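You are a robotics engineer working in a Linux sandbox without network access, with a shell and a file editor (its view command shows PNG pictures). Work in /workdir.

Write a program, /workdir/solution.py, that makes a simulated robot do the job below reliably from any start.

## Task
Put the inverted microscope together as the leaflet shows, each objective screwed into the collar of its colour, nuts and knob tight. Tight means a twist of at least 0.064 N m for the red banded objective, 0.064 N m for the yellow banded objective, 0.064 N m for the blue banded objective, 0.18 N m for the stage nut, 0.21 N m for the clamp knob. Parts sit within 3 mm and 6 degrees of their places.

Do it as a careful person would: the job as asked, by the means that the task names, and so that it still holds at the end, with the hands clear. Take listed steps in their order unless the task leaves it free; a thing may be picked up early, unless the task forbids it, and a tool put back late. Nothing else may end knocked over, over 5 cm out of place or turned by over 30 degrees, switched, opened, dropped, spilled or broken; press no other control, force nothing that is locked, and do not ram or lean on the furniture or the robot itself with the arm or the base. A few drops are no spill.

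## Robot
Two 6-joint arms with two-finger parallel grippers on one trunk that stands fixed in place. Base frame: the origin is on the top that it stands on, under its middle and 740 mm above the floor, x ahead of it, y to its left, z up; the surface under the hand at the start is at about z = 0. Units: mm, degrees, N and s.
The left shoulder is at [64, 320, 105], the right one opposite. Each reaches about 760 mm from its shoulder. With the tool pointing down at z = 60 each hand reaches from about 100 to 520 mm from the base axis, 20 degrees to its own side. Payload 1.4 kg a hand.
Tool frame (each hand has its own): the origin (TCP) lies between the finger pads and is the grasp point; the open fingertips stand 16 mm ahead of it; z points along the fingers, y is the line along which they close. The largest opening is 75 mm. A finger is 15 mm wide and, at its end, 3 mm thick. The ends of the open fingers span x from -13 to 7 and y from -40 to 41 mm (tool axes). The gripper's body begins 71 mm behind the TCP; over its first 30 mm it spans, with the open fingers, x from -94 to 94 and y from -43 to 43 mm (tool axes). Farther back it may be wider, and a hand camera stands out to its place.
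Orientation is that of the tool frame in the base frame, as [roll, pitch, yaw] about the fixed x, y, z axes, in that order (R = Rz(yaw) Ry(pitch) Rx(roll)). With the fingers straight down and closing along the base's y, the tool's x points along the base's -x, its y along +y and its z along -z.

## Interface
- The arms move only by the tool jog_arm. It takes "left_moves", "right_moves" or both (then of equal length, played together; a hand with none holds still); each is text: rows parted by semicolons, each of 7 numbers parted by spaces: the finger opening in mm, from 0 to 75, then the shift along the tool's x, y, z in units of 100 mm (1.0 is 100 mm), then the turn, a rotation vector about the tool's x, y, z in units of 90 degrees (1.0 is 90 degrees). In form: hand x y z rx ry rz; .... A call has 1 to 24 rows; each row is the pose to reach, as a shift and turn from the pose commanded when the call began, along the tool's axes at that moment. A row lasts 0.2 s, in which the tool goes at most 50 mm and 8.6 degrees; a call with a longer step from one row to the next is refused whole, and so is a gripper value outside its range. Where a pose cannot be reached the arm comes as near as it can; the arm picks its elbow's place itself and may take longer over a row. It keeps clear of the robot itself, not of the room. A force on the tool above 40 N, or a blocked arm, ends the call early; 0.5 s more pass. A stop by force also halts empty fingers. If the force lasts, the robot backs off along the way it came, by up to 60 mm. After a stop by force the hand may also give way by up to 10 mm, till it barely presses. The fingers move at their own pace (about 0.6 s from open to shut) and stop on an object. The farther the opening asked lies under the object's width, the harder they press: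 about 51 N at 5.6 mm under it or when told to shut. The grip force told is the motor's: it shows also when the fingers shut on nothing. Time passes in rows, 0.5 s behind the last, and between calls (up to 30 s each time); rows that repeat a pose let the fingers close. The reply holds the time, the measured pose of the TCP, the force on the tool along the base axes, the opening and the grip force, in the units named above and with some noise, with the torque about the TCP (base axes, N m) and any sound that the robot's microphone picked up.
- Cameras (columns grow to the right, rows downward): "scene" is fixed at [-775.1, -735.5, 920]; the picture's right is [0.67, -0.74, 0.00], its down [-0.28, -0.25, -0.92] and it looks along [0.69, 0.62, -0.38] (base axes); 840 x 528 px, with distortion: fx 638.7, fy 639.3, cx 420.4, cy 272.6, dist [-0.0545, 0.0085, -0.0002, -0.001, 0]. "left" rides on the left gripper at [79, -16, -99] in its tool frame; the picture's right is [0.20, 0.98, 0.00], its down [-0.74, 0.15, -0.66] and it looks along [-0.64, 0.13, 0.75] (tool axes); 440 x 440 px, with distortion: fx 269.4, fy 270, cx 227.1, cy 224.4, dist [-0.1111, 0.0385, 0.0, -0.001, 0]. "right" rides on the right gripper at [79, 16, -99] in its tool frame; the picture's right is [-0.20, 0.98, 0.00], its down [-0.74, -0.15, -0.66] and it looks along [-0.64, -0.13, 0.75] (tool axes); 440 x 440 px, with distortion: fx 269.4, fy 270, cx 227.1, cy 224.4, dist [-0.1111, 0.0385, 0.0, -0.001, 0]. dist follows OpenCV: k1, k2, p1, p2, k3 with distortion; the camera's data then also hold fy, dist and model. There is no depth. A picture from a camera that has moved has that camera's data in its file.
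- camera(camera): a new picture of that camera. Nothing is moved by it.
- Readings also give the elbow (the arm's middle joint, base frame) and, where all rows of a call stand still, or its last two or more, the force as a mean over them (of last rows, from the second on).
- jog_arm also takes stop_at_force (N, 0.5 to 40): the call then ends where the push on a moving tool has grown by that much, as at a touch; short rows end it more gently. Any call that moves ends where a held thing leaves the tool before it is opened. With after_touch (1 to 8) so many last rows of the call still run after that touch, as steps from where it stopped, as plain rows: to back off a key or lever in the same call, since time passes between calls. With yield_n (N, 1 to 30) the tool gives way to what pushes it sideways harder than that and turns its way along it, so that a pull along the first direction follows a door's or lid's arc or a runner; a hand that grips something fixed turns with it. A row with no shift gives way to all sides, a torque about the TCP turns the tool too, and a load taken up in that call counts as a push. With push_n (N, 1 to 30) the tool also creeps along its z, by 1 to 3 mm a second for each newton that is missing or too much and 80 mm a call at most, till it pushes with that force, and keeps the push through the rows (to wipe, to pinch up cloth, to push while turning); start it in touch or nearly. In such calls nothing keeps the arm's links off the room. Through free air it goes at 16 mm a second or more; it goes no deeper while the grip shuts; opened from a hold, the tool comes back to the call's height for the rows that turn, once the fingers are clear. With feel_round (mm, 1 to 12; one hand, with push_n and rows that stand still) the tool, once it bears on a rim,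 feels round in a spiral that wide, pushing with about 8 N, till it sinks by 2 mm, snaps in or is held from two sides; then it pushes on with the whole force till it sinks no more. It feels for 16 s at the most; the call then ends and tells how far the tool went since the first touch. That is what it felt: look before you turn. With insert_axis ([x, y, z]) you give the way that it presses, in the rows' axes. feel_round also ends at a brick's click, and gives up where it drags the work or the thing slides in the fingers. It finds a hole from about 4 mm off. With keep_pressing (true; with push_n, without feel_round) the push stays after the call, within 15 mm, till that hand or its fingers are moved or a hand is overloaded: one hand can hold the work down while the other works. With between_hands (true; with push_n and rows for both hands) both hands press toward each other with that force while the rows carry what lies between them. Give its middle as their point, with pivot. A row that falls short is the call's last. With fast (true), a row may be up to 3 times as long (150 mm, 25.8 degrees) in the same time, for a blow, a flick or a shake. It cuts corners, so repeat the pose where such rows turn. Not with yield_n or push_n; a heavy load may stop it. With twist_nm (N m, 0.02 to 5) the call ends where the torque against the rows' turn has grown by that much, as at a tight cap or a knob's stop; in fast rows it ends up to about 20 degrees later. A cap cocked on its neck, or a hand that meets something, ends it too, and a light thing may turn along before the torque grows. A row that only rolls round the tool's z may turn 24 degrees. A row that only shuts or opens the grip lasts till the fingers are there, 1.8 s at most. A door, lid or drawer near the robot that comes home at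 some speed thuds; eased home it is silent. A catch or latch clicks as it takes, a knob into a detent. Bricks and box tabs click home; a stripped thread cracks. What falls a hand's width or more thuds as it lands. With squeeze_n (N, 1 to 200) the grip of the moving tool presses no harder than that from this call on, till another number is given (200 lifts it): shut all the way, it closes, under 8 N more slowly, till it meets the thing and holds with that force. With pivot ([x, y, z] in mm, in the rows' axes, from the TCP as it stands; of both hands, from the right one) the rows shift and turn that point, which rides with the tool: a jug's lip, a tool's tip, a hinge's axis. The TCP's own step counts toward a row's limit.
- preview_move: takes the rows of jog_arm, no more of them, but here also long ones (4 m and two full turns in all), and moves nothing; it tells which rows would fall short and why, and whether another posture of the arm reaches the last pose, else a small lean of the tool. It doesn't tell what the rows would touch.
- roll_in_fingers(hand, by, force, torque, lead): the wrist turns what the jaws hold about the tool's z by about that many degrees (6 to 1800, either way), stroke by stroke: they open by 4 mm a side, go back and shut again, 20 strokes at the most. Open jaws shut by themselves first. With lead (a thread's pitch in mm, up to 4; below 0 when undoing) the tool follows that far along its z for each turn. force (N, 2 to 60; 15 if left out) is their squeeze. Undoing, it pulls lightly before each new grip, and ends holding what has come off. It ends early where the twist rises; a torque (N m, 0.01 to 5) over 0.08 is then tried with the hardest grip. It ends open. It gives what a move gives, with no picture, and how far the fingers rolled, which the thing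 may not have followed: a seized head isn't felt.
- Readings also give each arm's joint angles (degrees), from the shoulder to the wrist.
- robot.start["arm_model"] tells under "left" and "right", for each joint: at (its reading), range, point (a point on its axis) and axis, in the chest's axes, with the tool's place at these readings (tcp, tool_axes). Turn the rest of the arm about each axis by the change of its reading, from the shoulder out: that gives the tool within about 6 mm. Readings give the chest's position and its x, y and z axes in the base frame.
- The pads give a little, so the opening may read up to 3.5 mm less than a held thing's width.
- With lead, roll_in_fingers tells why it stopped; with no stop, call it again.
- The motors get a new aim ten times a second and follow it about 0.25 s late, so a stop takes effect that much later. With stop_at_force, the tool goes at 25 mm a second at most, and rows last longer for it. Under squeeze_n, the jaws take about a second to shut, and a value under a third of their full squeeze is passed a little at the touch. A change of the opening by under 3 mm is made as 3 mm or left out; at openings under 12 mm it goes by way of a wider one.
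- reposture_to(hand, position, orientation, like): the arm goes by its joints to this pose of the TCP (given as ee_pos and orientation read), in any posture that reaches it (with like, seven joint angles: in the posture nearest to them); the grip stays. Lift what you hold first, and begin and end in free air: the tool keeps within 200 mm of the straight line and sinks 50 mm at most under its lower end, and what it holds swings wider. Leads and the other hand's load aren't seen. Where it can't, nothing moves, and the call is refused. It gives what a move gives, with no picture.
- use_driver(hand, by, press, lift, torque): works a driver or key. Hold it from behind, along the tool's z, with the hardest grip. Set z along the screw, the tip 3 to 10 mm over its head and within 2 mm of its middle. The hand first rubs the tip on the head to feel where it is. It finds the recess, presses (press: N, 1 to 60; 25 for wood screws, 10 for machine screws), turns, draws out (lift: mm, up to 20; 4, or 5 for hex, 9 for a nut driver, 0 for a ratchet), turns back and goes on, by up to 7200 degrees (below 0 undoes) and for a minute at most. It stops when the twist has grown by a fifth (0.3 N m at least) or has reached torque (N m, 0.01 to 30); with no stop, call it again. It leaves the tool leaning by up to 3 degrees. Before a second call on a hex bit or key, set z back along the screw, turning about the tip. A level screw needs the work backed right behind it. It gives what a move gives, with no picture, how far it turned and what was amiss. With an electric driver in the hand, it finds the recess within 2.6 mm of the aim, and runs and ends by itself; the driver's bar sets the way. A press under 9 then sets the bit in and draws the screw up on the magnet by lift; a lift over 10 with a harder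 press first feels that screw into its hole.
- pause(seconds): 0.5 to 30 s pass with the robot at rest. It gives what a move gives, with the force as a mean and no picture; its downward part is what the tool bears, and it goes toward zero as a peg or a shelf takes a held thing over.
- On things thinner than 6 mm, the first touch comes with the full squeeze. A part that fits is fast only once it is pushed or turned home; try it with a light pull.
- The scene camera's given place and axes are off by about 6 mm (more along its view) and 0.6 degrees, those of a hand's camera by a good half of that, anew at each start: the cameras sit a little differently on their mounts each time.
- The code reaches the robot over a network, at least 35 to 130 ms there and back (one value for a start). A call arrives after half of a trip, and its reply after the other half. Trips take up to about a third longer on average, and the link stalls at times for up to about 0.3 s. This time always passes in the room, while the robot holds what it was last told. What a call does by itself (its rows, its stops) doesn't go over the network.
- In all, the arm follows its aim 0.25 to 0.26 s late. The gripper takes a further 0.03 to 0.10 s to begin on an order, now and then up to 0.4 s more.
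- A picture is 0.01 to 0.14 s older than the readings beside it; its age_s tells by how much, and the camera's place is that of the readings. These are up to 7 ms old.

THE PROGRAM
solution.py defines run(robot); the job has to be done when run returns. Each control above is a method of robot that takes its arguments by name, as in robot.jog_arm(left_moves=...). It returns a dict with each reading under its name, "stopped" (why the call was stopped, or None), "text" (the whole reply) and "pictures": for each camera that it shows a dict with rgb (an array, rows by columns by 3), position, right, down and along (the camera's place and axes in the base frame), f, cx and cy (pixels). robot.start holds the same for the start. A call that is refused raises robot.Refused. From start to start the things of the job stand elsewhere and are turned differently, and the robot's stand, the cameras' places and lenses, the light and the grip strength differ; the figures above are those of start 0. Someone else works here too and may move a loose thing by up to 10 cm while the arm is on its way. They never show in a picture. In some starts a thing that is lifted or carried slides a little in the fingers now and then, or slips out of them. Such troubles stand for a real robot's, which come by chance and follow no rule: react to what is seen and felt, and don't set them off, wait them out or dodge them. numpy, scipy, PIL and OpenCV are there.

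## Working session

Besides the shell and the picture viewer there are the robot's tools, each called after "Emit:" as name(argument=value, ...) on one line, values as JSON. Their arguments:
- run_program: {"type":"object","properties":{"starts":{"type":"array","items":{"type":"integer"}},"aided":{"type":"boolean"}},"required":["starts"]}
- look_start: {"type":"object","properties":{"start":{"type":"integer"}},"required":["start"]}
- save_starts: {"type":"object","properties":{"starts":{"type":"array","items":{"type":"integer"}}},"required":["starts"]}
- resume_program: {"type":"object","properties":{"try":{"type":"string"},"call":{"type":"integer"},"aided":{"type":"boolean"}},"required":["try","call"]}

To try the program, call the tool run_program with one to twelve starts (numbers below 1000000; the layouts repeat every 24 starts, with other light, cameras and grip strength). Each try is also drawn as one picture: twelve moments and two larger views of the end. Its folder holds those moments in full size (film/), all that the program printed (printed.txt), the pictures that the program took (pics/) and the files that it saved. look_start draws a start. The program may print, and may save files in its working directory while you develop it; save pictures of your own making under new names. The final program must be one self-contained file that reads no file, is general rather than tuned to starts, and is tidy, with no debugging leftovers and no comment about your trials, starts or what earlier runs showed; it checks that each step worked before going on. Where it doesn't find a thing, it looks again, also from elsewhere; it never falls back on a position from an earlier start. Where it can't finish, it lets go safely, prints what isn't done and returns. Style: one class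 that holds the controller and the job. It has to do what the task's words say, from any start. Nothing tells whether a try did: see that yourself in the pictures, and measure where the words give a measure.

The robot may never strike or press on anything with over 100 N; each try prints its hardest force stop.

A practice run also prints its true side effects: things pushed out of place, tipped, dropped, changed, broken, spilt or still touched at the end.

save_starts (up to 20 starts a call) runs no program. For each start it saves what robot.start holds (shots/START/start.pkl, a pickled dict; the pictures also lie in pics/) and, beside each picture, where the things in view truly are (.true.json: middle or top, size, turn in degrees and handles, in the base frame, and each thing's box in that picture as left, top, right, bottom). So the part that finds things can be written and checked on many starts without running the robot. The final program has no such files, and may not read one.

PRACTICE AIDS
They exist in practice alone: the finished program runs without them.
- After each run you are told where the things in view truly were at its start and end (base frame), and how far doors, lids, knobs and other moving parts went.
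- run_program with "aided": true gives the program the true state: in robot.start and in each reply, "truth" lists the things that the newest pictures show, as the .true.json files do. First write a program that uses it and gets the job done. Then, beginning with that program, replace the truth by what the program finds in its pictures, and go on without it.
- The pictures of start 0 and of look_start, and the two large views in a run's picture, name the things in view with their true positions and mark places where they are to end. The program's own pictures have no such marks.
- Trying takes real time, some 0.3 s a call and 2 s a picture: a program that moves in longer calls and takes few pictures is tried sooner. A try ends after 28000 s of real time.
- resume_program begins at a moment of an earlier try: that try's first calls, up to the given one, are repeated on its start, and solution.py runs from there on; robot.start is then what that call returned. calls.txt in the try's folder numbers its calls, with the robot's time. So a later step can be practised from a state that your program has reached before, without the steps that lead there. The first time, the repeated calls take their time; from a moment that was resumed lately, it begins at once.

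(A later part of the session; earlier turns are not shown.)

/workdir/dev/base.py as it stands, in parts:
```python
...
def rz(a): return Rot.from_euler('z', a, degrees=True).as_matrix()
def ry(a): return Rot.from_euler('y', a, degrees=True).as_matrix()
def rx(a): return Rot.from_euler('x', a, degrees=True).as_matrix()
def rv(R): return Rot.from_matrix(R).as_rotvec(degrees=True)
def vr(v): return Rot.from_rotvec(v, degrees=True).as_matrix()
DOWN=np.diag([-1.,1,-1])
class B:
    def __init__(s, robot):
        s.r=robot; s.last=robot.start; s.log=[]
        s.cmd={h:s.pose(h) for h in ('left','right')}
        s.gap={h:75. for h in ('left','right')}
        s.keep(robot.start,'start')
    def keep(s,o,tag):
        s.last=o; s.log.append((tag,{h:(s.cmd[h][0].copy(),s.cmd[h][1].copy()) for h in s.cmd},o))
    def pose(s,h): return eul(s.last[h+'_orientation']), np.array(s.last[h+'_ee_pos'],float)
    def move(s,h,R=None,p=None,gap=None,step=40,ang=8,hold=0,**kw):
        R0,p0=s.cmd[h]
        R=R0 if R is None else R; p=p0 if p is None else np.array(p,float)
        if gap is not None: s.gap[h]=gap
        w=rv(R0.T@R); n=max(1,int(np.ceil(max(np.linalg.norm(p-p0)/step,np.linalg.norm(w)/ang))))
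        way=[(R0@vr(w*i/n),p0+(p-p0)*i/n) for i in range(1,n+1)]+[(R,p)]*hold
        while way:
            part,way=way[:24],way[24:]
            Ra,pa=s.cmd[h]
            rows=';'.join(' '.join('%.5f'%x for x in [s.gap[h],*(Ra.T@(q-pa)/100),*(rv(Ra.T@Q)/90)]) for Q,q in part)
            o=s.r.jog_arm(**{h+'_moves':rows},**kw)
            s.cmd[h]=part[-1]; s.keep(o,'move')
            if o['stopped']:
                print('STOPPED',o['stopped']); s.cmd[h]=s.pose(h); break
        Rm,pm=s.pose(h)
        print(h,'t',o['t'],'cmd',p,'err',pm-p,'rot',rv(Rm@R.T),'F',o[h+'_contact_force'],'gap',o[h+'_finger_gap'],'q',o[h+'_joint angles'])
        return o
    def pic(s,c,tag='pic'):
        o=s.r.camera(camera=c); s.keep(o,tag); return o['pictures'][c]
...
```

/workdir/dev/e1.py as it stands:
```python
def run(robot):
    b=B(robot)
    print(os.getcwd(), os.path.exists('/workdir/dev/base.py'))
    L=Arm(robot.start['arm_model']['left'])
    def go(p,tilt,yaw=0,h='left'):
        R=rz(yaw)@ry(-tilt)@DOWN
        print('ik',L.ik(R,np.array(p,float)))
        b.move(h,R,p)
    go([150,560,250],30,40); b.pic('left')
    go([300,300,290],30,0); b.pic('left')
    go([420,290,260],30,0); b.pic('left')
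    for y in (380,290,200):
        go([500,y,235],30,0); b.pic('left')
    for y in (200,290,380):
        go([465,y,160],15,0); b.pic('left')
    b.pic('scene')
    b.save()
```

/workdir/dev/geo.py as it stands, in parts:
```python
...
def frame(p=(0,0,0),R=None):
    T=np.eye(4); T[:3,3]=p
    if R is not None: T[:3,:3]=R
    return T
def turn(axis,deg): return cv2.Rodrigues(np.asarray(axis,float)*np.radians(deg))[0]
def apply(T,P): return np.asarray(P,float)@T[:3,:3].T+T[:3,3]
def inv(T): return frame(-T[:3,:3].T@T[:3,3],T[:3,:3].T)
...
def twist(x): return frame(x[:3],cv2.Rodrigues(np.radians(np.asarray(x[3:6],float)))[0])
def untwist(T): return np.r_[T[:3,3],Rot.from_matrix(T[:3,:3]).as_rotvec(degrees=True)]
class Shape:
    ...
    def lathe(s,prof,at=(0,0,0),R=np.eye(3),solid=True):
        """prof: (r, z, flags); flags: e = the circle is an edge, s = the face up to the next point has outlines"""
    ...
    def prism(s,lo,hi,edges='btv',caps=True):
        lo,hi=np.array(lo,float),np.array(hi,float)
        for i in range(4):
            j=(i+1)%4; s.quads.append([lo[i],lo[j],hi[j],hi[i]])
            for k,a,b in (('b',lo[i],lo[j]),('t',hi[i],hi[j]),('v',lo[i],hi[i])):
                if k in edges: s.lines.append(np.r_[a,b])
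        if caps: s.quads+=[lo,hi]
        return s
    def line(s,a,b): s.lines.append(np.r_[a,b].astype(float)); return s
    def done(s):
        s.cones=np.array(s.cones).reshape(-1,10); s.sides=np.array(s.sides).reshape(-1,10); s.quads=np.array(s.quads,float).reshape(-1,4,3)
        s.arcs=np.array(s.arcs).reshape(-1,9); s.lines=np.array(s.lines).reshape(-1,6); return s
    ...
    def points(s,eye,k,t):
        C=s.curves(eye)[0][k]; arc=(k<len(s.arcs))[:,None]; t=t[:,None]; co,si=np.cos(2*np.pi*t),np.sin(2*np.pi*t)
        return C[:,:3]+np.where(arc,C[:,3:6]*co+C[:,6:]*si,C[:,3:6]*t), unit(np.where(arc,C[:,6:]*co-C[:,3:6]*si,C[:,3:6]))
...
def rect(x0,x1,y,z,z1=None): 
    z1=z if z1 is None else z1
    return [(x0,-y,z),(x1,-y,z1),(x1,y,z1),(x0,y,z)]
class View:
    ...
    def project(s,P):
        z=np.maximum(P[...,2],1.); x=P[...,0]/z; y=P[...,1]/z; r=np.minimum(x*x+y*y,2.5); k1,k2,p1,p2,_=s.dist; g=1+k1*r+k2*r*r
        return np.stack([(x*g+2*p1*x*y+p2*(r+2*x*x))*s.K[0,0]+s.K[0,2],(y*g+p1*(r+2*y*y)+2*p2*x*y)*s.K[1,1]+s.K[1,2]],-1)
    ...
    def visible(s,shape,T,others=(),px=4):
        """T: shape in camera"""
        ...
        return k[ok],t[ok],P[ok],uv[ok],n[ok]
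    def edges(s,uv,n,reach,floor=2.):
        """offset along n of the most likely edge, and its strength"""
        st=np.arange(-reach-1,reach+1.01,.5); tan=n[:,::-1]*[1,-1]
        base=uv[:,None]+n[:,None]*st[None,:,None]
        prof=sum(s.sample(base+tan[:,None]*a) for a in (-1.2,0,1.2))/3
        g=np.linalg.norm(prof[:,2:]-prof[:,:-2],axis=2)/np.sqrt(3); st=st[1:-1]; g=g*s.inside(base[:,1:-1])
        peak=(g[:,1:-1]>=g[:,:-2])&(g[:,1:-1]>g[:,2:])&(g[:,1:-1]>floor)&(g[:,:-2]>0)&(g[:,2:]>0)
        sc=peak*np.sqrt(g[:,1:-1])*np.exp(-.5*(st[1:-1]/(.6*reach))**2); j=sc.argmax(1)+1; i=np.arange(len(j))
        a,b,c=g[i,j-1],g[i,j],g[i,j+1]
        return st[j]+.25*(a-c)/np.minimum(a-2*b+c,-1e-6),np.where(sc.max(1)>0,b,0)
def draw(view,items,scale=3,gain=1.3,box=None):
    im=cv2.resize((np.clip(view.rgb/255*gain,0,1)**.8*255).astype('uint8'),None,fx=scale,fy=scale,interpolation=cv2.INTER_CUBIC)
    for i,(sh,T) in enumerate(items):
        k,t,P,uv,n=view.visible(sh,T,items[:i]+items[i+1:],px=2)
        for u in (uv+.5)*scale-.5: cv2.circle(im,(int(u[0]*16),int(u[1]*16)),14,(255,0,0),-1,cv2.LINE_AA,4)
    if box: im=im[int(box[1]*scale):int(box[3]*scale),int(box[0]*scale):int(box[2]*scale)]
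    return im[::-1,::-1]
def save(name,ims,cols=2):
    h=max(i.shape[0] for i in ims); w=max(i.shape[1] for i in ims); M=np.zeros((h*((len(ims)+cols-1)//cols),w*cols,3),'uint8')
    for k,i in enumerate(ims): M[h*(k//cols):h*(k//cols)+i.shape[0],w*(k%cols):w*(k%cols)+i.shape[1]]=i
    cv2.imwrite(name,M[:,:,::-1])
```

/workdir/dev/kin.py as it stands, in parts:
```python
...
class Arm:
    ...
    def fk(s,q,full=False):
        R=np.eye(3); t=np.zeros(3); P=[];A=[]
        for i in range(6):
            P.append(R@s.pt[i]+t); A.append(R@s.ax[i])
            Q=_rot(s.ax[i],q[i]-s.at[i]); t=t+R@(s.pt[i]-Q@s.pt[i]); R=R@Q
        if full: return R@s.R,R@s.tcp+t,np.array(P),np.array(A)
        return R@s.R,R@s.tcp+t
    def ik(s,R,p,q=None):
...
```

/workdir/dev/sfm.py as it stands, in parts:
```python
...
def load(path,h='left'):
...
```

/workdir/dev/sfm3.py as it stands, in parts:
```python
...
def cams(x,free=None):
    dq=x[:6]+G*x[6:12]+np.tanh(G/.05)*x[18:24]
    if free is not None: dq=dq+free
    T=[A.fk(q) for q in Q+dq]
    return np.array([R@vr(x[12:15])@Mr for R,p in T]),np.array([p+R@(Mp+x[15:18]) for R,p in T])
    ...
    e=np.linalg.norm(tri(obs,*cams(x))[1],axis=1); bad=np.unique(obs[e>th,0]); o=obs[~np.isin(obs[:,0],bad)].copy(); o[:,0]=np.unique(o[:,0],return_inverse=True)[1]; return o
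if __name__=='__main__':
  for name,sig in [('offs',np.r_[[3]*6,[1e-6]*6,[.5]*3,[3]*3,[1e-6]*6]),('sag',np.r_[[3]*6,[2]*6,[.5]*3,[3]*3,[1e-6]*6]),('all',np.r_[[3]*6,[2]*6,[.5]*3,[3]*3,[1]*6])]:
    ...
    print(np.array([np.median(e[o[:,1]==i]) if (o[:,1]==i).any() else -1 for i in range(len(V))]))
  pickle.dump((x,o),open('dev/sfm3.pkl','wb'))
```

View /workdir/v/a.png

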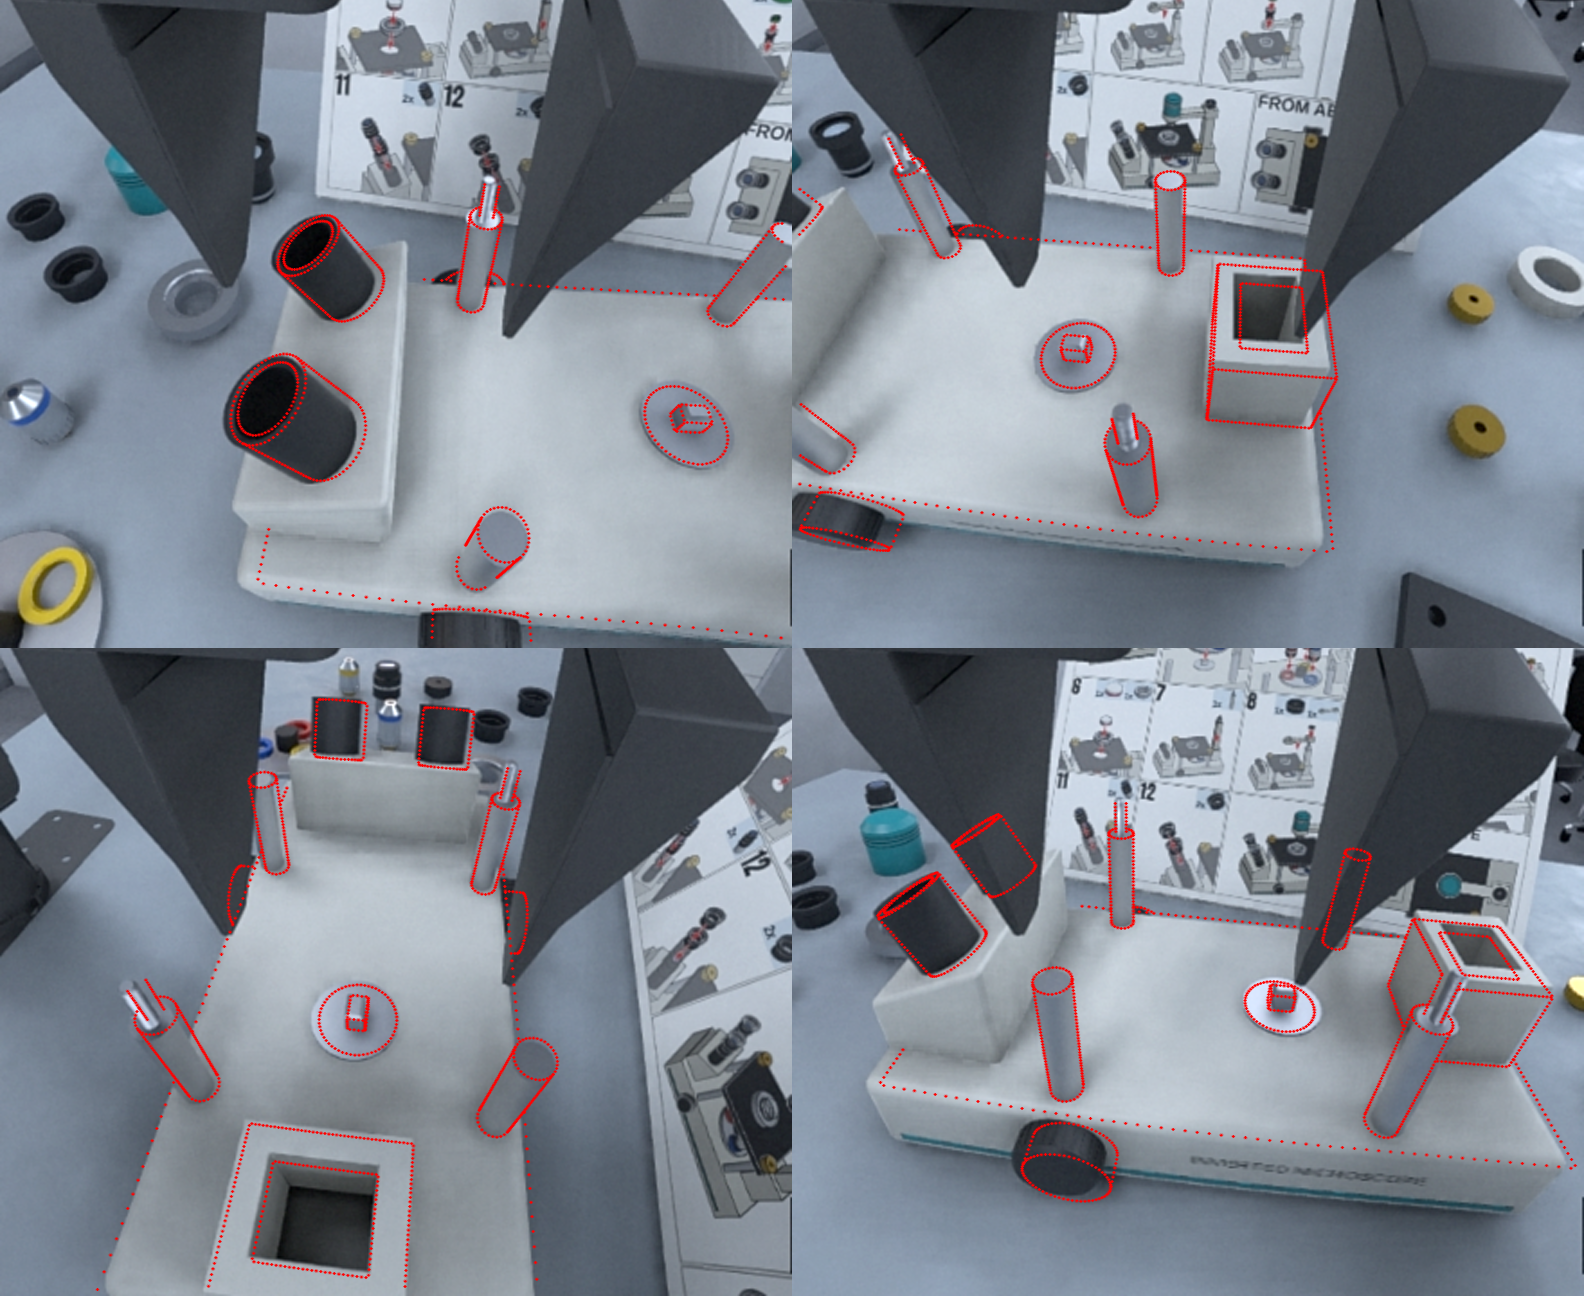

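```bash
cd /workdir; cat > dev/fitd.py <<'E'
from geo import *
import pickle
np.set_printoptions(precision=2, suppress=True, linewidth=170)
def fitdims(views,cams,objs,reaches=(5,4,3,2,2),camsig=(3,.6),verbose=True,px=4,dsig=3.):
    """objs: list of dict(build,dims,T,free(6 sig),fixed=set(),views=None). cams: world poses (prior)."""
    C=[c.copy() for c in cams]; idx={}; n=0
    for o in objs:
        key=id(o['dims'])
        for k in o['dims']:
            if k not in o.get('fixed',()) and (key,k) not in idx: idx[key,k]=n; n+=1
    nd=n; D0={(id(o['dims']),k):v for o in objs for k,v in o['dims'].items()}; T0=[o['T'].copy() for o in objs]
    N=nd+6*len(objs)+6*len(views)
    for reach in reaches:
        H=np.zeros((N,N)); b=np.zeros(N); stat=[[] for _ in views]
        sh=[o['build'](o['dims']) for o in objs]
        dsh=[[(idx[id(o['dims']),k],o['build']({**o['dims'],k:v+.02})) for k,v in o['dims'].items() if k not in o.get('fixed',())] for o in objs]
        for vi,v in enumerate(views):
            Ci=inv(C[vi]); on=[oi for oi,o in enumerate(objs) if o.get('views') is None or vi in o['views']]
            for oi in on:
                o=objs[oi]; T=Ci@o['T']
                k,t,P,uv,nn=v.visible(sh[oi],T,[(sh[j],Ci@objs[j]['T']) for j in on if j!=oi],px)
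                if len(k)<5: continue
                r,g=v.edges(uv,nn,reach); w=np.minimum(g/12,1)/(1+(r/(.25*reach))**2)/.5**2
                stat[vi]+=list(np.abs(r[g>6])); eye=inv(T)[:3,3]
                f=lambda Q,U=T:((v.project(apply(U,Q))-uv)*nn).sum(1)
                cols=[j for j,_ in dsh[oi]]+list(range(nd+6*oi,nd+6*oi+6))+list(range(nd+6*len(objs)+6*vi,nd+6*len(objs)+6*vi+6))
                J=[f(s.points(eye,k,t)[0])/.02 for _,s in dsh[oi]]+[f(P,T@twist(e*.01))/.01 for e in np.eye(6)]+[f(P,twist(-e*.01)@T)/.01 for e in np.eye(6)]
                J=np.array(J).T; H[np.ix_(cols,cols)]+=J.T@(J*w[:,None]); b[cols]+=J.T@(w*r)
        for oi,o in enumerate(objs):
            j=nd+6*oi+np.arange(6); w=1/np.array(o['free'],float)**2; H[j,j]+=w; b[j]-=w*untwist(inv(T0[oi])@o['T'])
        for vi in range(len(views)):
            j=nd+6*len(objs)+6*vi+np.arange(6); w=1/np.repeat(camsig,3)**2; H[j,j]+=w; b[j]-=w*untwist(inv(cams[vi])@C[vi])
        dm={id(o['dims']):o['dims'] for o in objs}
        for (key,k),j in idx.items(): H[j,j]+=1/dsig**2; b[j]-=(dm[key][k]-D0[key,k])/dsig**2
        cov=np.linalg.inv(H); d=cov@b
        for (key,k),j in idx.items(): dm[key][k]+=d[j]
        for oi,o in enumerate(objs): o['T']=o['T']@twist(d[nd+6*oi:nd+6*oi+6])
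        for vi in range(len(views)): C[vi]=C[vi]@twist(d[nd+6*len(objs)+6*vi:][:6])
    if verbose:
        print('median resid',np.array([np.median(s) if s else -1 for s in stat]))
        seen=set()
        for o in objs:
            print(o.get('name'),untwist(o['T']),'' if id(o['dims']) in seen else ' '.join(f"{k}={v:.2f}"+(f"({np.sqrt(cov[idx[id(o['dims']),k]][idx[id(o['dims']),k]]):.1f})" if (id(o['dims']),k) in idx and cov[idx[id(o['dims']),k]][idx[id(o['dims']),k]]>.15 else '') for k,v in o['dims'].items())); seen.add(id(o['dims']))
    j0=nd+6*len(objs)
    return C,[H[j0+6*i:j0+6*i+6,j0+6*i:j0+6*i+6] for i in range(len(views))]
E
cat > dev/stand1.py <<'E'
from sfm3 import *
from fitd import *
D0=dict(px=68.,py=62.,pr=7.,ph=112.,sr=3.,sh=132.,top=48.,bx0=-155.,bx1=140.,by=75.,br=5.,dx=28.,dr=19.,dh=51.,kx=6.,ky=4.,kh=62.,
 s0=91.,s1=136.,sy=26.,st=98.,i0=100.,i1=127.,iy=16.5,tx=-141.,ty=32.,tz=122.,ta=30.,tr=15.,ti=12.,tl=31.,nx=-68.,nz=25.,nr=19.,ny=89.,
 h0=-151.,h1=-98.,hy=60.,hz0=78.,hz1=108.,lz=7.,lw=1.5)
def stand(d):
    g=type('d',(),d); s=Shape(); r=g.br
    s.prism(rect(g.bx0,g.bx1,g.by,0),rect(g.bx0,g.bx1,g.by,g.top-r),'').prism(rect(g.bx0+r,g.bx1-r,g.by-r,0),rect(g.bx0+r,g.bx1-r,g.by-r,g.top),'')
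    for a in (1,-1):
        s.lathe([(r,g.bx0+8,'s'),(r,g.bx1-8,'')],(0,a*(g.by-r),g.top-r),turn(Y,90))
        s.lathe([(r,-g.by+8,'s'),(r,g.by-8,'')],(g.bx0+r if a<0 else g.bx1-r,0,g.top-r),turn(X,90))
        for b in (1,-1):
            prof=[(g.pr,g.top,'es'),(g.pr,g.ph,'e')]+([(g.sr,g.ph,'s'),(g.sr,g.sh-.7,''),(0,g.sh,'')] if a!=b else [(0,g.ph,'')])
            s.lathe(prof,(a*g.px,b*g.py,0))
            s.line((-140,a*(g.by+.2),g.lz+b*g.lw),(125,a*(g.by+.2),g.lz+b*g.lw))
        s.lathe([(g.tr,-g.tl,'es'),(g.tr,0,'e'),(g.ti,0,'e'),(g.ti,-25,''),(0,-25,'')],(g.tx,a*g.ty,g.tz),turn(Y,-g.ta))
        s.lathe([(g.nr,g.by,'es'),(g.nr,g.ny,'e'),(0,g.ny,'')],(g.nx,0,g.nz),turn(X,-90*a))
    s.lathe([(g.dr,g.top,''),(g.dr,g.dh,'e'),(0,g.dh,'')],(g.dx,0,0))
    s.prism(rect(g.dx-g.kx,g.dx+g.kx,g.ky,g.dh),rect(g.dx-g.kx,g.dx+g.kx,g.ky,g.kh))
    o,i=rect(g.s0,g.s1,g.sy,g.st),rect(g.i0,g.i1,g.iy,g.st)
    s.prism(rect(g.s0,g.s1,g.sy,g.top),o,'btv',False).prism(o,i,'t',False).prism(rect(g.i0,g.i1,g.iy,g.top),i,'',False)
    s.prism(rect(g.h0,g.h1,g.hy,g.top),rect(g.h0,g.h1,g.hy,g.hz0,g.hz1),'')
    return s.done()
def mkviews(V):
    st=np.array([v['rgb'].mean(2) for v in V]); med=np.percentile(st,80,axis=0)
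    mask=cv2.erode((med>70).astype('uint8'),np.ones((5,5)))>0; mask[380:]=0
    W=[View(v['rgb'],v['K'],v['dist']) for v in V]
    for w in W: w.free=mask
    return W
if __name__=='__main__':
    x,o=pickle.load(open('dev/sfm3.pkl','rb')); R,p=cams(x); W=mkviews(V)
    I=list(range(12,38))
    ob=[dict(name='stand',build=stand,dims=dict(D0),T=frame((334.25,286,0),turn(Z,-82.09)),free=[1e-3]*6,fixed={'px','h0','h1','hy','hz0','hz1','sh'})]
    C,H=fitdims([W[i] for i in I],[frame(p[i],R[i]) for i in I],ob,reaches=(6,6,5,4,3,3,2,2,2))
    for i,c in zip(I,C): print(i,untwist(inv(frame(p[i],R[i]))@c))
    pickle.dump((I,C,H,ob[0]['dims'],ob[0]['T']),open('dev/stand1.pkl','wb'))
    sh=stand(ob[0]['dims'])
    save('v/a.png',[draw(W[i],[(sh,inv(C[I.index(i)])@ob[0]['T'])],1.8,box=(0,0,440,360)) for i in (14,18,22,28)])
E
time python3 dev/stand1.py
```

```text
median resid [ 0.55  0.29  0.11  0.14  0.14  0.2   0.32  0.12  0.11  0.15  0.11  0.19  0.1   0.16  0.15  0.15  0.11  0.11  0.13  0.13  0.13  0.11  0.09  0.14  0.09 -1.  ]
stand [334.25 286.     0.    -0.     0.   -82.09] px=68.00 py=62.44 pr=6.98 ph=110.87(0.5) sr=2.94 sh=132.00 top=50.44(0.5) bx0=-156.56 bx1=141.09 by=75.07 br=4.99 dx=28.18 dr=20.04 dh=52.59(0.5) kx=6.13 ky=3.97 kh=63.02(0.5) s0=91.47 s1=135.30 sy=26.01 st=100.61(0.5) i0=100.10 i1=126.62 iy=16.29 tx=-140.26 ty=32.21 tz=122.51(0.5) ta=25.48 tr=14.96 ti=15.01 tl=32.22 nx=-68.15 nz=28.37(0.5) nr=18.71 ny=88.37 h0=-151.00 h1=-98.00 hy=60.00 hz0=78.00 hz1=108.00 lz=7.71(0.5) lw=0.00
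12 [ 0.97 -0.63 -2.03  0.41  0.8  -0.75]
13 [ 2.62 -1.94 -0.49 -0.27 -0.4   0.32]
14 [-0.76 -2.91 -0.64 -0.25  0.22  0.7 ]
15 [ 0.23 -2.01 -0.11 -0.4  -0.03  0.73]
16 [ 1.59  0.13  1.19 -0.09 -0.58  0.42]
17 [ 0.64 -0.04  0.57  0.11 -0.46  0.47]
18 [-0.27  0.08 -0.33  0.22 -0.42  0.6 ]
19 [-1.84 -1.37 -0.07 -0.22  0.22  0.66]
20 [-1.6  -0.61  0.24 -0.09  0.09  0.81]
21 [ 0.26  0.58  0.95  0.15 -0.59  0.41]
22 [ 0.36  0.59  0.65  0.24 -0.51  0.3 ]
23 [-1.12  1.39  1.83  0.25 -0.38  0.3 ]
24 [ 0.44  0.15  0.46 -0.22 -0.28  0.31]
25 [ 0.73 -0.85  0.91 -0.27 -0.26  0.35]
26 [-1.13 -1.66  0.61 -0.36  0.2   0.59]
27 [ 0.29  0.49  1.01  0.18 -0.6   0.33]
28 [ 1.66 -0.78  0.44 -0.19 -0.24  0.26]
29 [ 0.6  -0.92 -0.61 -0.01 -0.6   0.41]
30 [ 1.53 -0.12  0.89  0.11 -0.32  0.27]
31 [ 1.53 -0.19  0.91  0.12 -0.34  0.26]
32 [ 1.55 -0.18  0.86  0.11 -0.35  0.26]
33 [ 0.71  0.11 -0.15  0.2  -0.45  0.24]
34 [-0.98 -0.8  -0.83 -0.3  -0.22  0.35]
35 [-0.7   2.01  0.27  0.57 -0.19  0.39]
36 [ 0.56 -0.02 -0.23 -0.16 -0.12  0.25]
37 [0. 0. 0. 0. 0. 0.]
real	0m4.631s
user	0m8.053s
sys	0m0.267s
```

View /workdir/v/a.png

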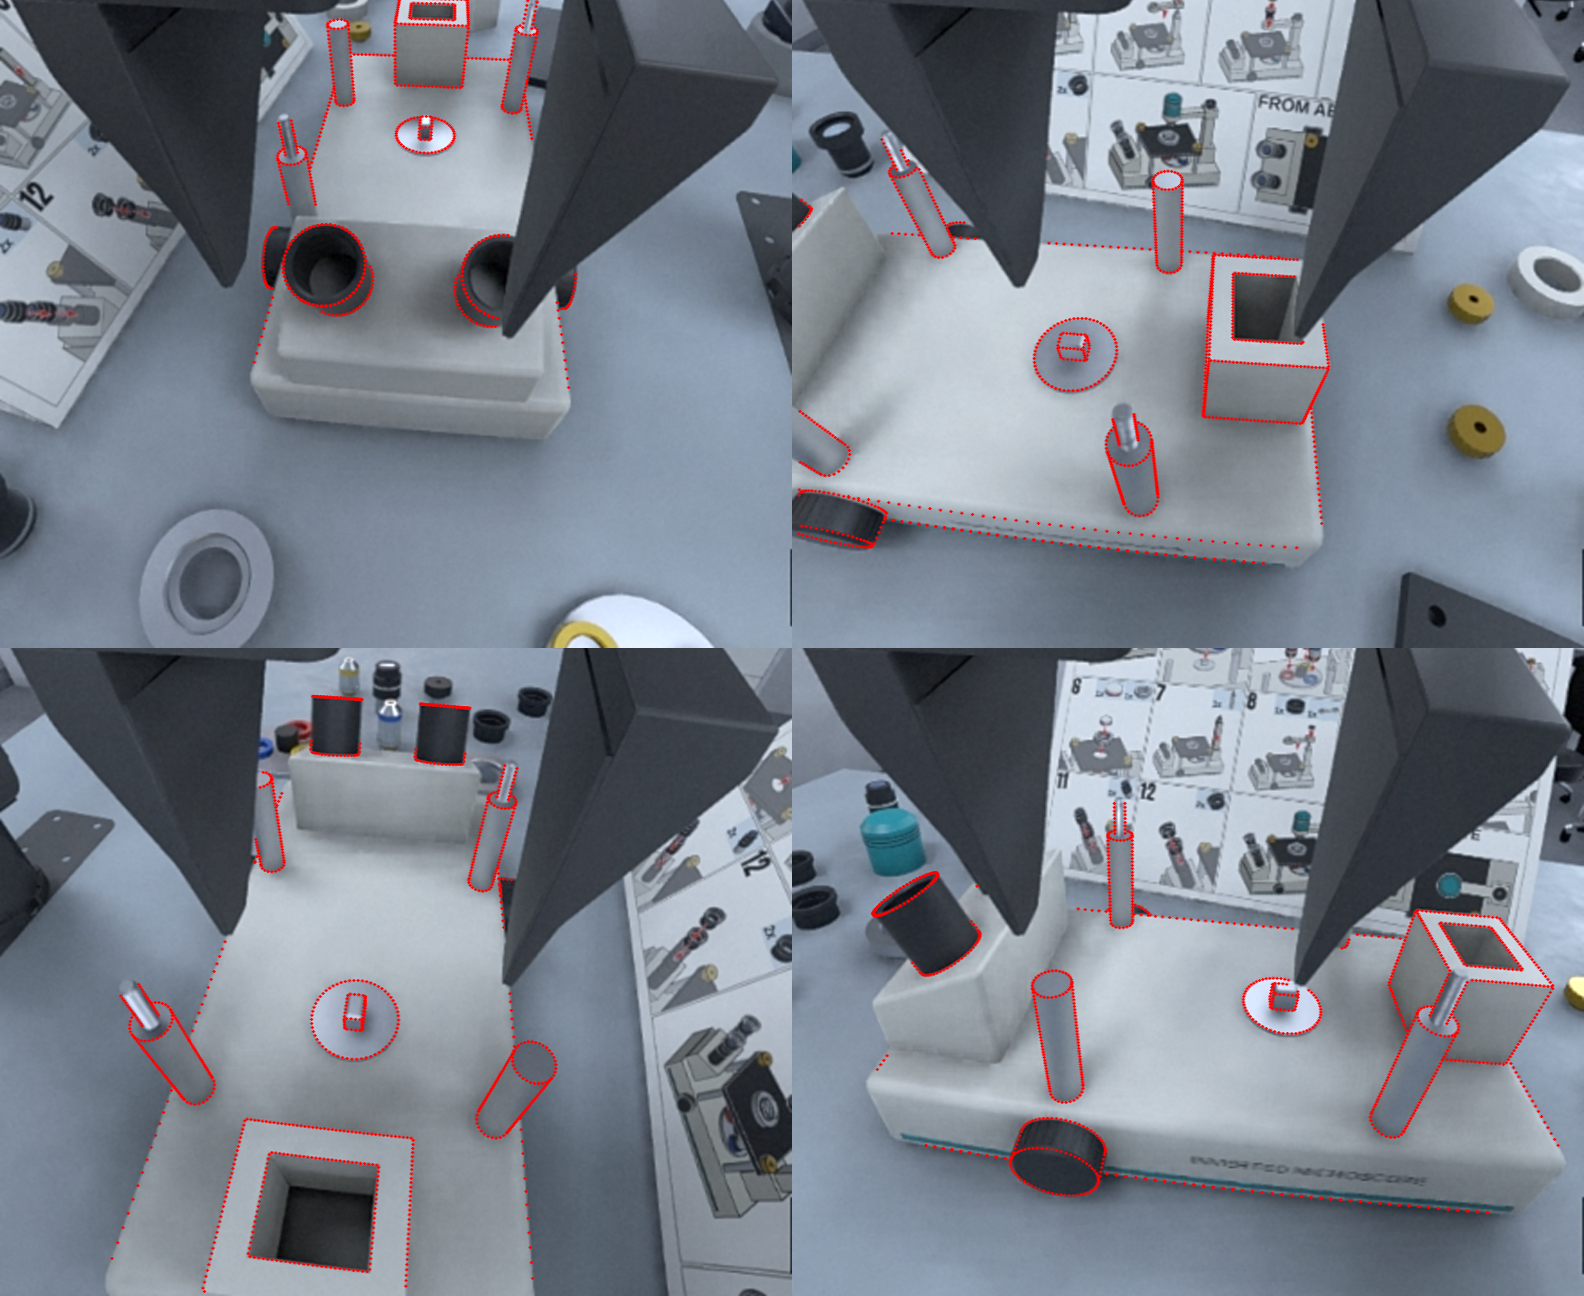

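```bash
cd /workdir; python3 - <<'E'
import json,collections
D=collections.defaultdict(set)
for s in range(20):
    for c in ('scene','left','right'):
        for t in json.load(open(f'/workdir/shots/{s}/pics/000_{c}.true.json'))['things']: D[t['name']].add((tuple(t['size']),t['tilt']))
print({k:len(v) for k,v in D.items()})
import re
s=open('dev/geo.py').read()
s=s.replace("""        step""","""        step""")
s=s.replace("    def edges(s,uv,n,reach,floor=2.):",'''    def room(s,k,uv,n):
        """distance along -n and +n to the next parallel model edge"""
        d=uv[None]-uv[:,None]; a=(d*n[:,None]).sum(2); b=d[...,0]*n[:,None,1]-d[...,1]*n[:,None,0]
        near=(k[None]!=k[:,None])&(np.abs(b)<2.5)&(np.abs(n@n.T)>.9)
        return np.where(near&(a<=0),-a,99).min(1),np.where(near&(a>0),a,99).min(1)
    def edges(s,uv,n,reach,floor=2.,room=None):''')
s=s.replace("        sc=peak*","""        if room is not None: peak&=(st[1:-1]>-room[0][:,None]/2)&(st[1:-1]<room[1][:,None]/2)&(np.minimum(*room)>2.2)[:,None]
        sc=peak*""")
open('dev/geo.py','w').write(s)
s=open('dev/fitd.py').read()
s=s.replace("v.edges(uv,nn,reach)","v.edges(uv,nn,reach,room=v.room(k,uv,nn) if reach<=3 else None)")
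open('dev/fitd.py','w').write(s)
E
cat > dev/stand2.py <<'E'
from stand1 import *
I,C,H,D,S=pickle.load(open('dev/stand1.pkl','rb')); W=mkviews(V); D.update(ti=12.3,lw=1.5,lz=8.5)
I=I[2:-1]; C=C[2:-1]
ob=[dict(name='stand',build=stand,dims=D,T=S,free=[1e-3]*6,fixed={'px','h0','h1','hy','hz0','hz1','sh'})]
C,H=fitdims([W[i] for i in I],C,ob,reaches=(3,3,2,2,2,1.5),px=3)
pickle.dump((I,C,H,D,S),open('dev/stand2.pkl','wb'))
def model(x,i):
    dq=x[:6]+G[i]*x[6:12]+np.tanh(G[i]/.05)*x[18:24]; R,p=A.fk(Q[i]+dq)
    return frame(p,R)@twist(np.r_[x[15:18],x[12:15]])@frame(Mp,Mr)
def res(x):
    St=S@twist(x[24:30]); sc=1+x[30]/100
    out=[]
    for i,c in zip(I,C):
        U=inv(S)@c; U[:3,3]=(U[:3,3]-[0,0,80])*sc+[0,0,80]; out.append(untwist(inv(model(x,i))@St@U))
    return np.array(out)
for name,sig in [('offs',np.r_[[3]*6,[1e-6]*6,[.5]*3,[3]*3,[1e-6]*6]),('sag',np.r_[[3]*6,[2]*6,[.5]*3,[3]*3,[1e-6]*6]),('all',np.r_[[3]*6,[2]*6,[.5]*3,[3]*3,[1]*6])]:
    sig=np.r_[sig,10,10,2,1e-4,1e-4,3,1]
    x=least_squares(lambda x:np.r_[(res(x)/np.repeat([.5,.15],3)).ravel(),x/sig],np.zeros(31),loss='soft_l1').x
    print(name,res(x).std(0)); print(x[:24].reshape(4,6),x[24:],untwist(S@twist(x[24:30])))
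for k,(i,r) in enumerate(zip(I,res(x))):
    f=least_squares(lambda d:untwist(inv(model(np.r_[x[:6]+d,x[6:]],i))@model(x,i)@twist(r))*[1,1,1,3,3,3],np.zeros(6)).x
    print(i,r,'dq',f,'step',np.round(Q[i]-Q[i-1]).astype(int),'G',G[i][3:])
E
python3 dev/stand2.py
```

```text
{'microscope stand': 1, 'nosepiece': 1, 'stage plate': 1, 'dish ring': 1, 'culture dish': 1, 'lamp pillar': 1, 'lamp arm': 1, 'condenser': 1, 'light filter': 1, 'lamp housing': 1, 'eyepiece': 1, 'eyecup': 1, 'red banded objective': 1, 'yellow banded objective': 1, 'blue banded objective': 1, 'stage nut': 1}
median resid [0.11 0.14 0.16 0.1  0.13 0.09 0.11 0.1  0.12 0.1  0.1  0.1  0.1  0.11 0.1  0.09 0.12 0.11 0.11 0.11 0.08 0.12 0.08]
stand [334.25 286.     0.    -0.     0.   -82.09] px=68.00 py=62.45 pr=6.98 ph=110.84(0.5) sr=2.95 sh=132.00 top=50.40(0.5) bx0=-156.28 bx1=141.37 by=75.36 br=5.72 dx=28.22 dr=19.99 dh=52.56(0.5) kx=6.09 ky=4.04 kh=62.91(0.5) s0=91.46 s1=135.29 sy=26.02 st=100.54(0.5) i0=100.09 i1=126.61 iy=16.29 tx=-139.96 ty=32.23 tz=122.45(0.5) ta=24.78 tr=14.96 ti=11.85 tl=32.03 nx=-68.10 nz=28.21(0.5) nr=18.96 ny=87.94 h0=-151.00 h1=-98.00 hy=60.00 hz0=78.00 hz1=108.00 lz=9.37(0.5) lw=1.46
offs [0.27 0.37 0.29 0.23 0.14 0.11]
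[[-0.21 -0.49  0.6  -1.51  1.36  1.76]
 [-0.    0.   -0.   -0.   -0.    0.  ]
 [ 0.   -0.16  0.01 -4.74 -3.58  2.51]
 [ 0.    0.    0.   -0.   -0.    0.  ]] [ 1.51  0.93  0.87 -0.    0.    0.35 -0.84] [335.38 284.64   0.87  -0.     0.   -81.74]
sag [0.26 0.35 0.24 0.14 0.15 0.11]
[[-0.23 -0.75  3.12 -1.81  1.28  1.72]
 [ 0.    0.02 -0.36 -0.05 -1.42  0.  ]
 [-0.03 -0.15  0.01 -4.81 -3.6   1.32]
 [ 0.    0.    0.   -0.   -0.    0.  ]] [ 1.45  0.33  0.91 -0.   -0.    0.35 -0.96] [334.77 284.61   0.91  -0.     0.   -81.74]
all [0.24 0.33 0.23 0.1  0.15 0.09]
[[-0.21 -0.87  1.75 -1.68  1.29  1.76]
 [ 0.   -0.   -0.16  0.03 -0.51  0.  ]
 [-0.02 -0.11  0.01 -4.78 -3.59  2.23]
 [ 0.    0.29  0.17 -0.14 -0.16  0.  ]] [ 1.47  0.52  0.13 -0.   -0.    0.37 -0.95] [334.97 284.62   0.13  -0.     0.   -81.72]
14 [-0.57 -0.75  0.19 -0.28  0.1  -0.14] dq [-0.16 -0.01  0.01  0.05 -0.28  0.01] step [  1   8  -7  -1   0 -44] G [ 0.16 -0.    0.  ]
15 [-0.08 -0.21 -0.02 -0.16 -0.04 -0.02] dq [-0.05 -0.06  0.02 -0.01 -0.16 -0.07] step [12  4 -4  0  0 41] G [ 0.16 -0.    0.  ]
16 [ 0.04  0.44  0.05  0.1  -0.29 -0.04] dq [ 0.    0.14 -0.17  0.15 -0.24 -0.15] step [-7  1 -2  1  0 53] G [ 0.16 -0.    0.  ]
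17 [-0.23  0.17 -0.08  0.03 -0.09  0.05] dq [ 0.07  0.05 -0.08  0.05 -0.04 -0.03] step [17 -2  3 -1  0 17] G [ 0.16 -0.   -0.  ]
18 [-0.44 -0.39  0.25 -0.19 -0.01  0.12] dq [ 0.15 -0.02  0.04 -0.14  0.17  0.05] step [18  3 -4  0  0 17] G [ 0.17 -0.   -0.  ]
19 [-0.16 -0.12 -0.15  0.06  0.38  0.05] dq [ 0.01 -0.05  0.09 -0.11  0.32  0.22] step [  5   7  -7   1   0 -54] G [ 0.15 -0.    0.  ]
20 [0.02 0.53 0.01 0.04 0.06 0.06] dq [ 0.09  0.02 -0.07  0.    0.08  0.08] step [-10  -9  11  -2   0 -40] G [ 0.15 -0.    0.  ]
21 [-0.1  -0.18 -0.27  0.05 -0.09  0.12] dq [ 0.08  0.07 -0.08  0.04 -0.04 -0.07] step [-22   4  -4   0   0 128] G [ 0.16 -0.   -0.  ]
22 [ 0.02 -0.32 -0.15 -0.11 -0.12 -0.09] dq [ 0.1  -0.03  0.   -0.08  0.16  0.09] step [14 -5  6  0  0 44] G [ 0.16 -0.   -0.  ]
23 [ 0.06  0.27  0.06  0.04  0.02 -0.06] dq [-0.06 -0.06  0.05 -0.02 -0.04 -0.  ] step [-26   0   0   0   0 -15] G [ 0.16 -0.   -0.  ]
24 [ 0.32  0.45  0.1   0.02  0.09 -0.08] dq [-0.1   0.08 -0.16  0.1   0.    0.02] step [ 22  19 -21   2   0 -78] G [ 0.17 -0.   -0.  ]
25 [ 0.36  0.41  0.22  0.03  0.1  -0.04] dq [-0.11  0.08 -0.11  0.07  0.03 -0.02] step [  2 -11  22 -10   0   2] G [ 0.16 -0.    0.  ]
26 [ 0.03  0.12  0.24 -0.02  0.34  0.02] dq [-0.01  0.04 -0.03 -0.09  0.26  0.19] step [ 13   0  -1   1   0 -32] G [ 0.16 -0.    0.  ]
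27 [ 0.05 -0.11 -0.46  0.05 -0.13  0.04] dq [ 0.07 -0.01 -0.02 -0.02 -0.07 -0.04] step [-25  -6   7  -1   0  90] G [ 0.16 -0.   -0.  ]
28 [ 0.23  0.08 -0.07 -0.08  0.15 -0.1 ] dq [-0.15 -0.07 -0.    0.    0.02  0.02] step [  9 -27  14  -2   0 -61] G [ 0.53 -0.01 -0.  ]
29 [-0.03 -0.16 -0.2   0.01 -0.24  0.16] dq [ 0.19  0.04 -0.01 -0.03  0.02 -0.11] step [32 -4  4 -5 13 29] G [ 0.65 -0.11 -0.  ]
30 [ 0.09  0.09  0.27 -0.01  0.01 -0.02] dq [-0.13  0.04 -0.01 -0.06 -0.08 -0.08] step [-27 -25  19 -12  -9 -26] G [ 1.01 -0.03 -0.  ]
31 [ 0.09  0.03  0.28 -0.01 -0.01 -0.03] dq [-0.13  0.04  0.01 -0.07 -0.1  -0.09] step [0 0 0 0 0 0] G [ 1.01 -0.03 -0.  ]
32 [ 0.09  0.04  0.24 -0.02 -0.01 -0.03] dq [-0.12  0.03  0.   -0.06 -0.1  -0.08] step [0 0 0 0 0 0] G [ 1.01 -0.03 -0.  ]
33 [ 0.02 -0.7   0.15 -0.04 -0.03  0.1 ] dq [ 0.07  0.03  0.11 -0.08  0.07 -0.01] step [ 25  41 -43  22  18  54] G [ 0.57 -0.19 -0.  ]
34 [-0.52 -0.2  -0.33  0.01 -0.02  0.07] dq [ 0.14 -0.05  0.11  0.01  0.08  0.09] step [  0  10  -9  -1   0 -69] G [ 0.56 -0.19  0.  ]
35 [0.04 0.15 0.05 0.06 0.06 0.02] dq [-0.05 -0.03  0.04 -0.01 -0.1  -0.02] step [-11 -16  15  -3  -4 128] G [ 0.66 -0.15 -0.  ]
36 [ 0.3   0.08 -0.5   0.24 -0.06 -0.17] dq [-0.1   0.15 -0.27  0.39 -0.06  0.1 ] step [  -2   25  -17   -9   -1 -161] G [ 0.67 -0.14  0.  ]
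```

```bash
cd /workdir; python3 - <<'E'
s=open('dev/base.py').read()
s=s.replace("""            if o['stopped']:
                print('STOPPED',o['stopped']); s.cmd[h]=s.pose(h); break""","""            ex=[x for x in o['text'].split('\\n') if not any(x.startswith(k) for k in ('left_','right_','t:','chest','left joints','right joints'))]
            if ex: print('  TEXT',ex)
            if o['stopped'] or 'out of reach' in o['text']:
                print('STOPPED',o['stopped']); s.cmd[h]=s.pose(h); break""")
s=s.replace("way=[(R0@vr(w*i/n),p0+(p-p0)*i/n) for i in range(1,n+1)]+[(R,p)]*hold","""way=[(R0@vr(w*i/n),p0+(p-p0)*i/n) for i in range(1,n+1)]
        if joint:
            A=s.arm[h]; q0=A.ik(R0,p0,s.q(h))[0]; q1=A.ik(R,p,[A.at[0]*0+np.degrees(np.arctan2(p[1]-A.pt[0][1],p[0]-60))*A.ax[0][2],20,80,60,90,0])[0]
            for n in range(1,99):
                way=[A.fk(q0+(q1-q0)*i/n) for i in range(0,n+1)]
                if all(np.linalg.norm(a[1]-b[1])<step and np.linalg.norm(rv(a[0].T@b[0]))<ang for a,b in zip(way,way[1:])): break
            way=way[1:]
        way=way+[way[-1]]*hold""").replace("hold=0,**kw","hold=0,joint=False,**kw")
s=s.replace("        s.keep(robot.start,'start')","        s.arm={h:Arm(robot.start['arm_model'][h]) for h in s.cmd}\n        s.keep(robot.start,'start')")
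s=s.replace("    def pose(s,h):","    def q(s,h): return np.array(s.last[h+'_joint angles'])[[0,1,3,4,5,6]]\n    def pose(s,h):")
s=s.replace("        s.last=o; s.log","        if 't' in o: s.last=o\n        s.log")
s+='''
    def go(s,h,p,tilt,yaw=0,side=0,az=None,pic=True,**kw):
        if az is None: az=yaw
        R=rz(az)@ry(-tilt)@rx(side)@rz(yaw-az)@DOWN
        A=s.arm[h]; q,e=A.ik(R,np.array(p,float),[np.degrees(np.arctan2(p[1]-A.pt[0][1],p[0]-60))*A.ax[0][2],20,80,60,90,0])
        if e>1: print('skip',p,tilt,yaw,q); return
        s.move(h,R,p,joint=True,**kw)
        if pic: s.pic(h)
'''
open('dev/base.py','w').write(s)
E
cat > dev/e3.py <<'E'
def run(robot):
    b=B(robot); h='left'; go=b.go
    go(h,[150,520,200],20,60,pic=False)
    go(h,[300,300,220],20,0)
    go(h,[300,200,220],20,-45)
    go(h,[330,200,165],0,-60)
    go(h,[380,130,200],20,-40)
    go(h,[400,110,90],10,-40)
    go(h,[380,90,70],0,-20)
    go(h,[450,60,70],10,-50)
    go(h,[480,0,70],30,-50)
    go(h,[470,-60,80],40,-70)
    go(h,[470,-90,70],35,-45)
    go(h,[400,110,110],20,-40,pic=False)
    go(h,[300,90,120],35,-60)
    go(h,[300,90,200],35,-60)
    go(h,[320,30,240],25,-60)
    go(h,[330,-20,240],25,-40)
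    go(h,[250,100,240],25,-60,pic=False)
    go(h,[210,60,150],0,-60)
    go(h,[200,0,130],0,-90)
    go(h,[200,0,100],0,-30)
    go(h,[200,-110,70],10,-70)
    go(h,[180,-100,50],35,-70)
    go(h,[200,-140,50],10,-50)
    go(h,[280,-130,70],25,-20)
    go(h,[330,-130,60],35,-20)
    go(h,[200,-100,100],20,-60,pic=False)
    go(h,[200,50,150],10,-60,pic=False)
    go(h,[250,100,200],20,-60,pic=False)
    go(h,[300,260,150],0,0,pic=False)
    go(h,[330,270,100],0,0,pic=False)
    for g in (75,60,45,30,15,0,30,75):
        b.move(h,gap=g,hold=4); b.pic(h)
    R,p=b.cmd[h]
    for ax in range(3):
        for d in (.5,1,1.5,2,3,4,6,5,4,3,2,1,0,-1,-2,0):
            b.move(h,R,p+np.eye(3)[ax]*d)
    b.save()
E
cat dev/kin.py dev/base.py dev/e3.py > solution.py
```

```text
(no output)
```

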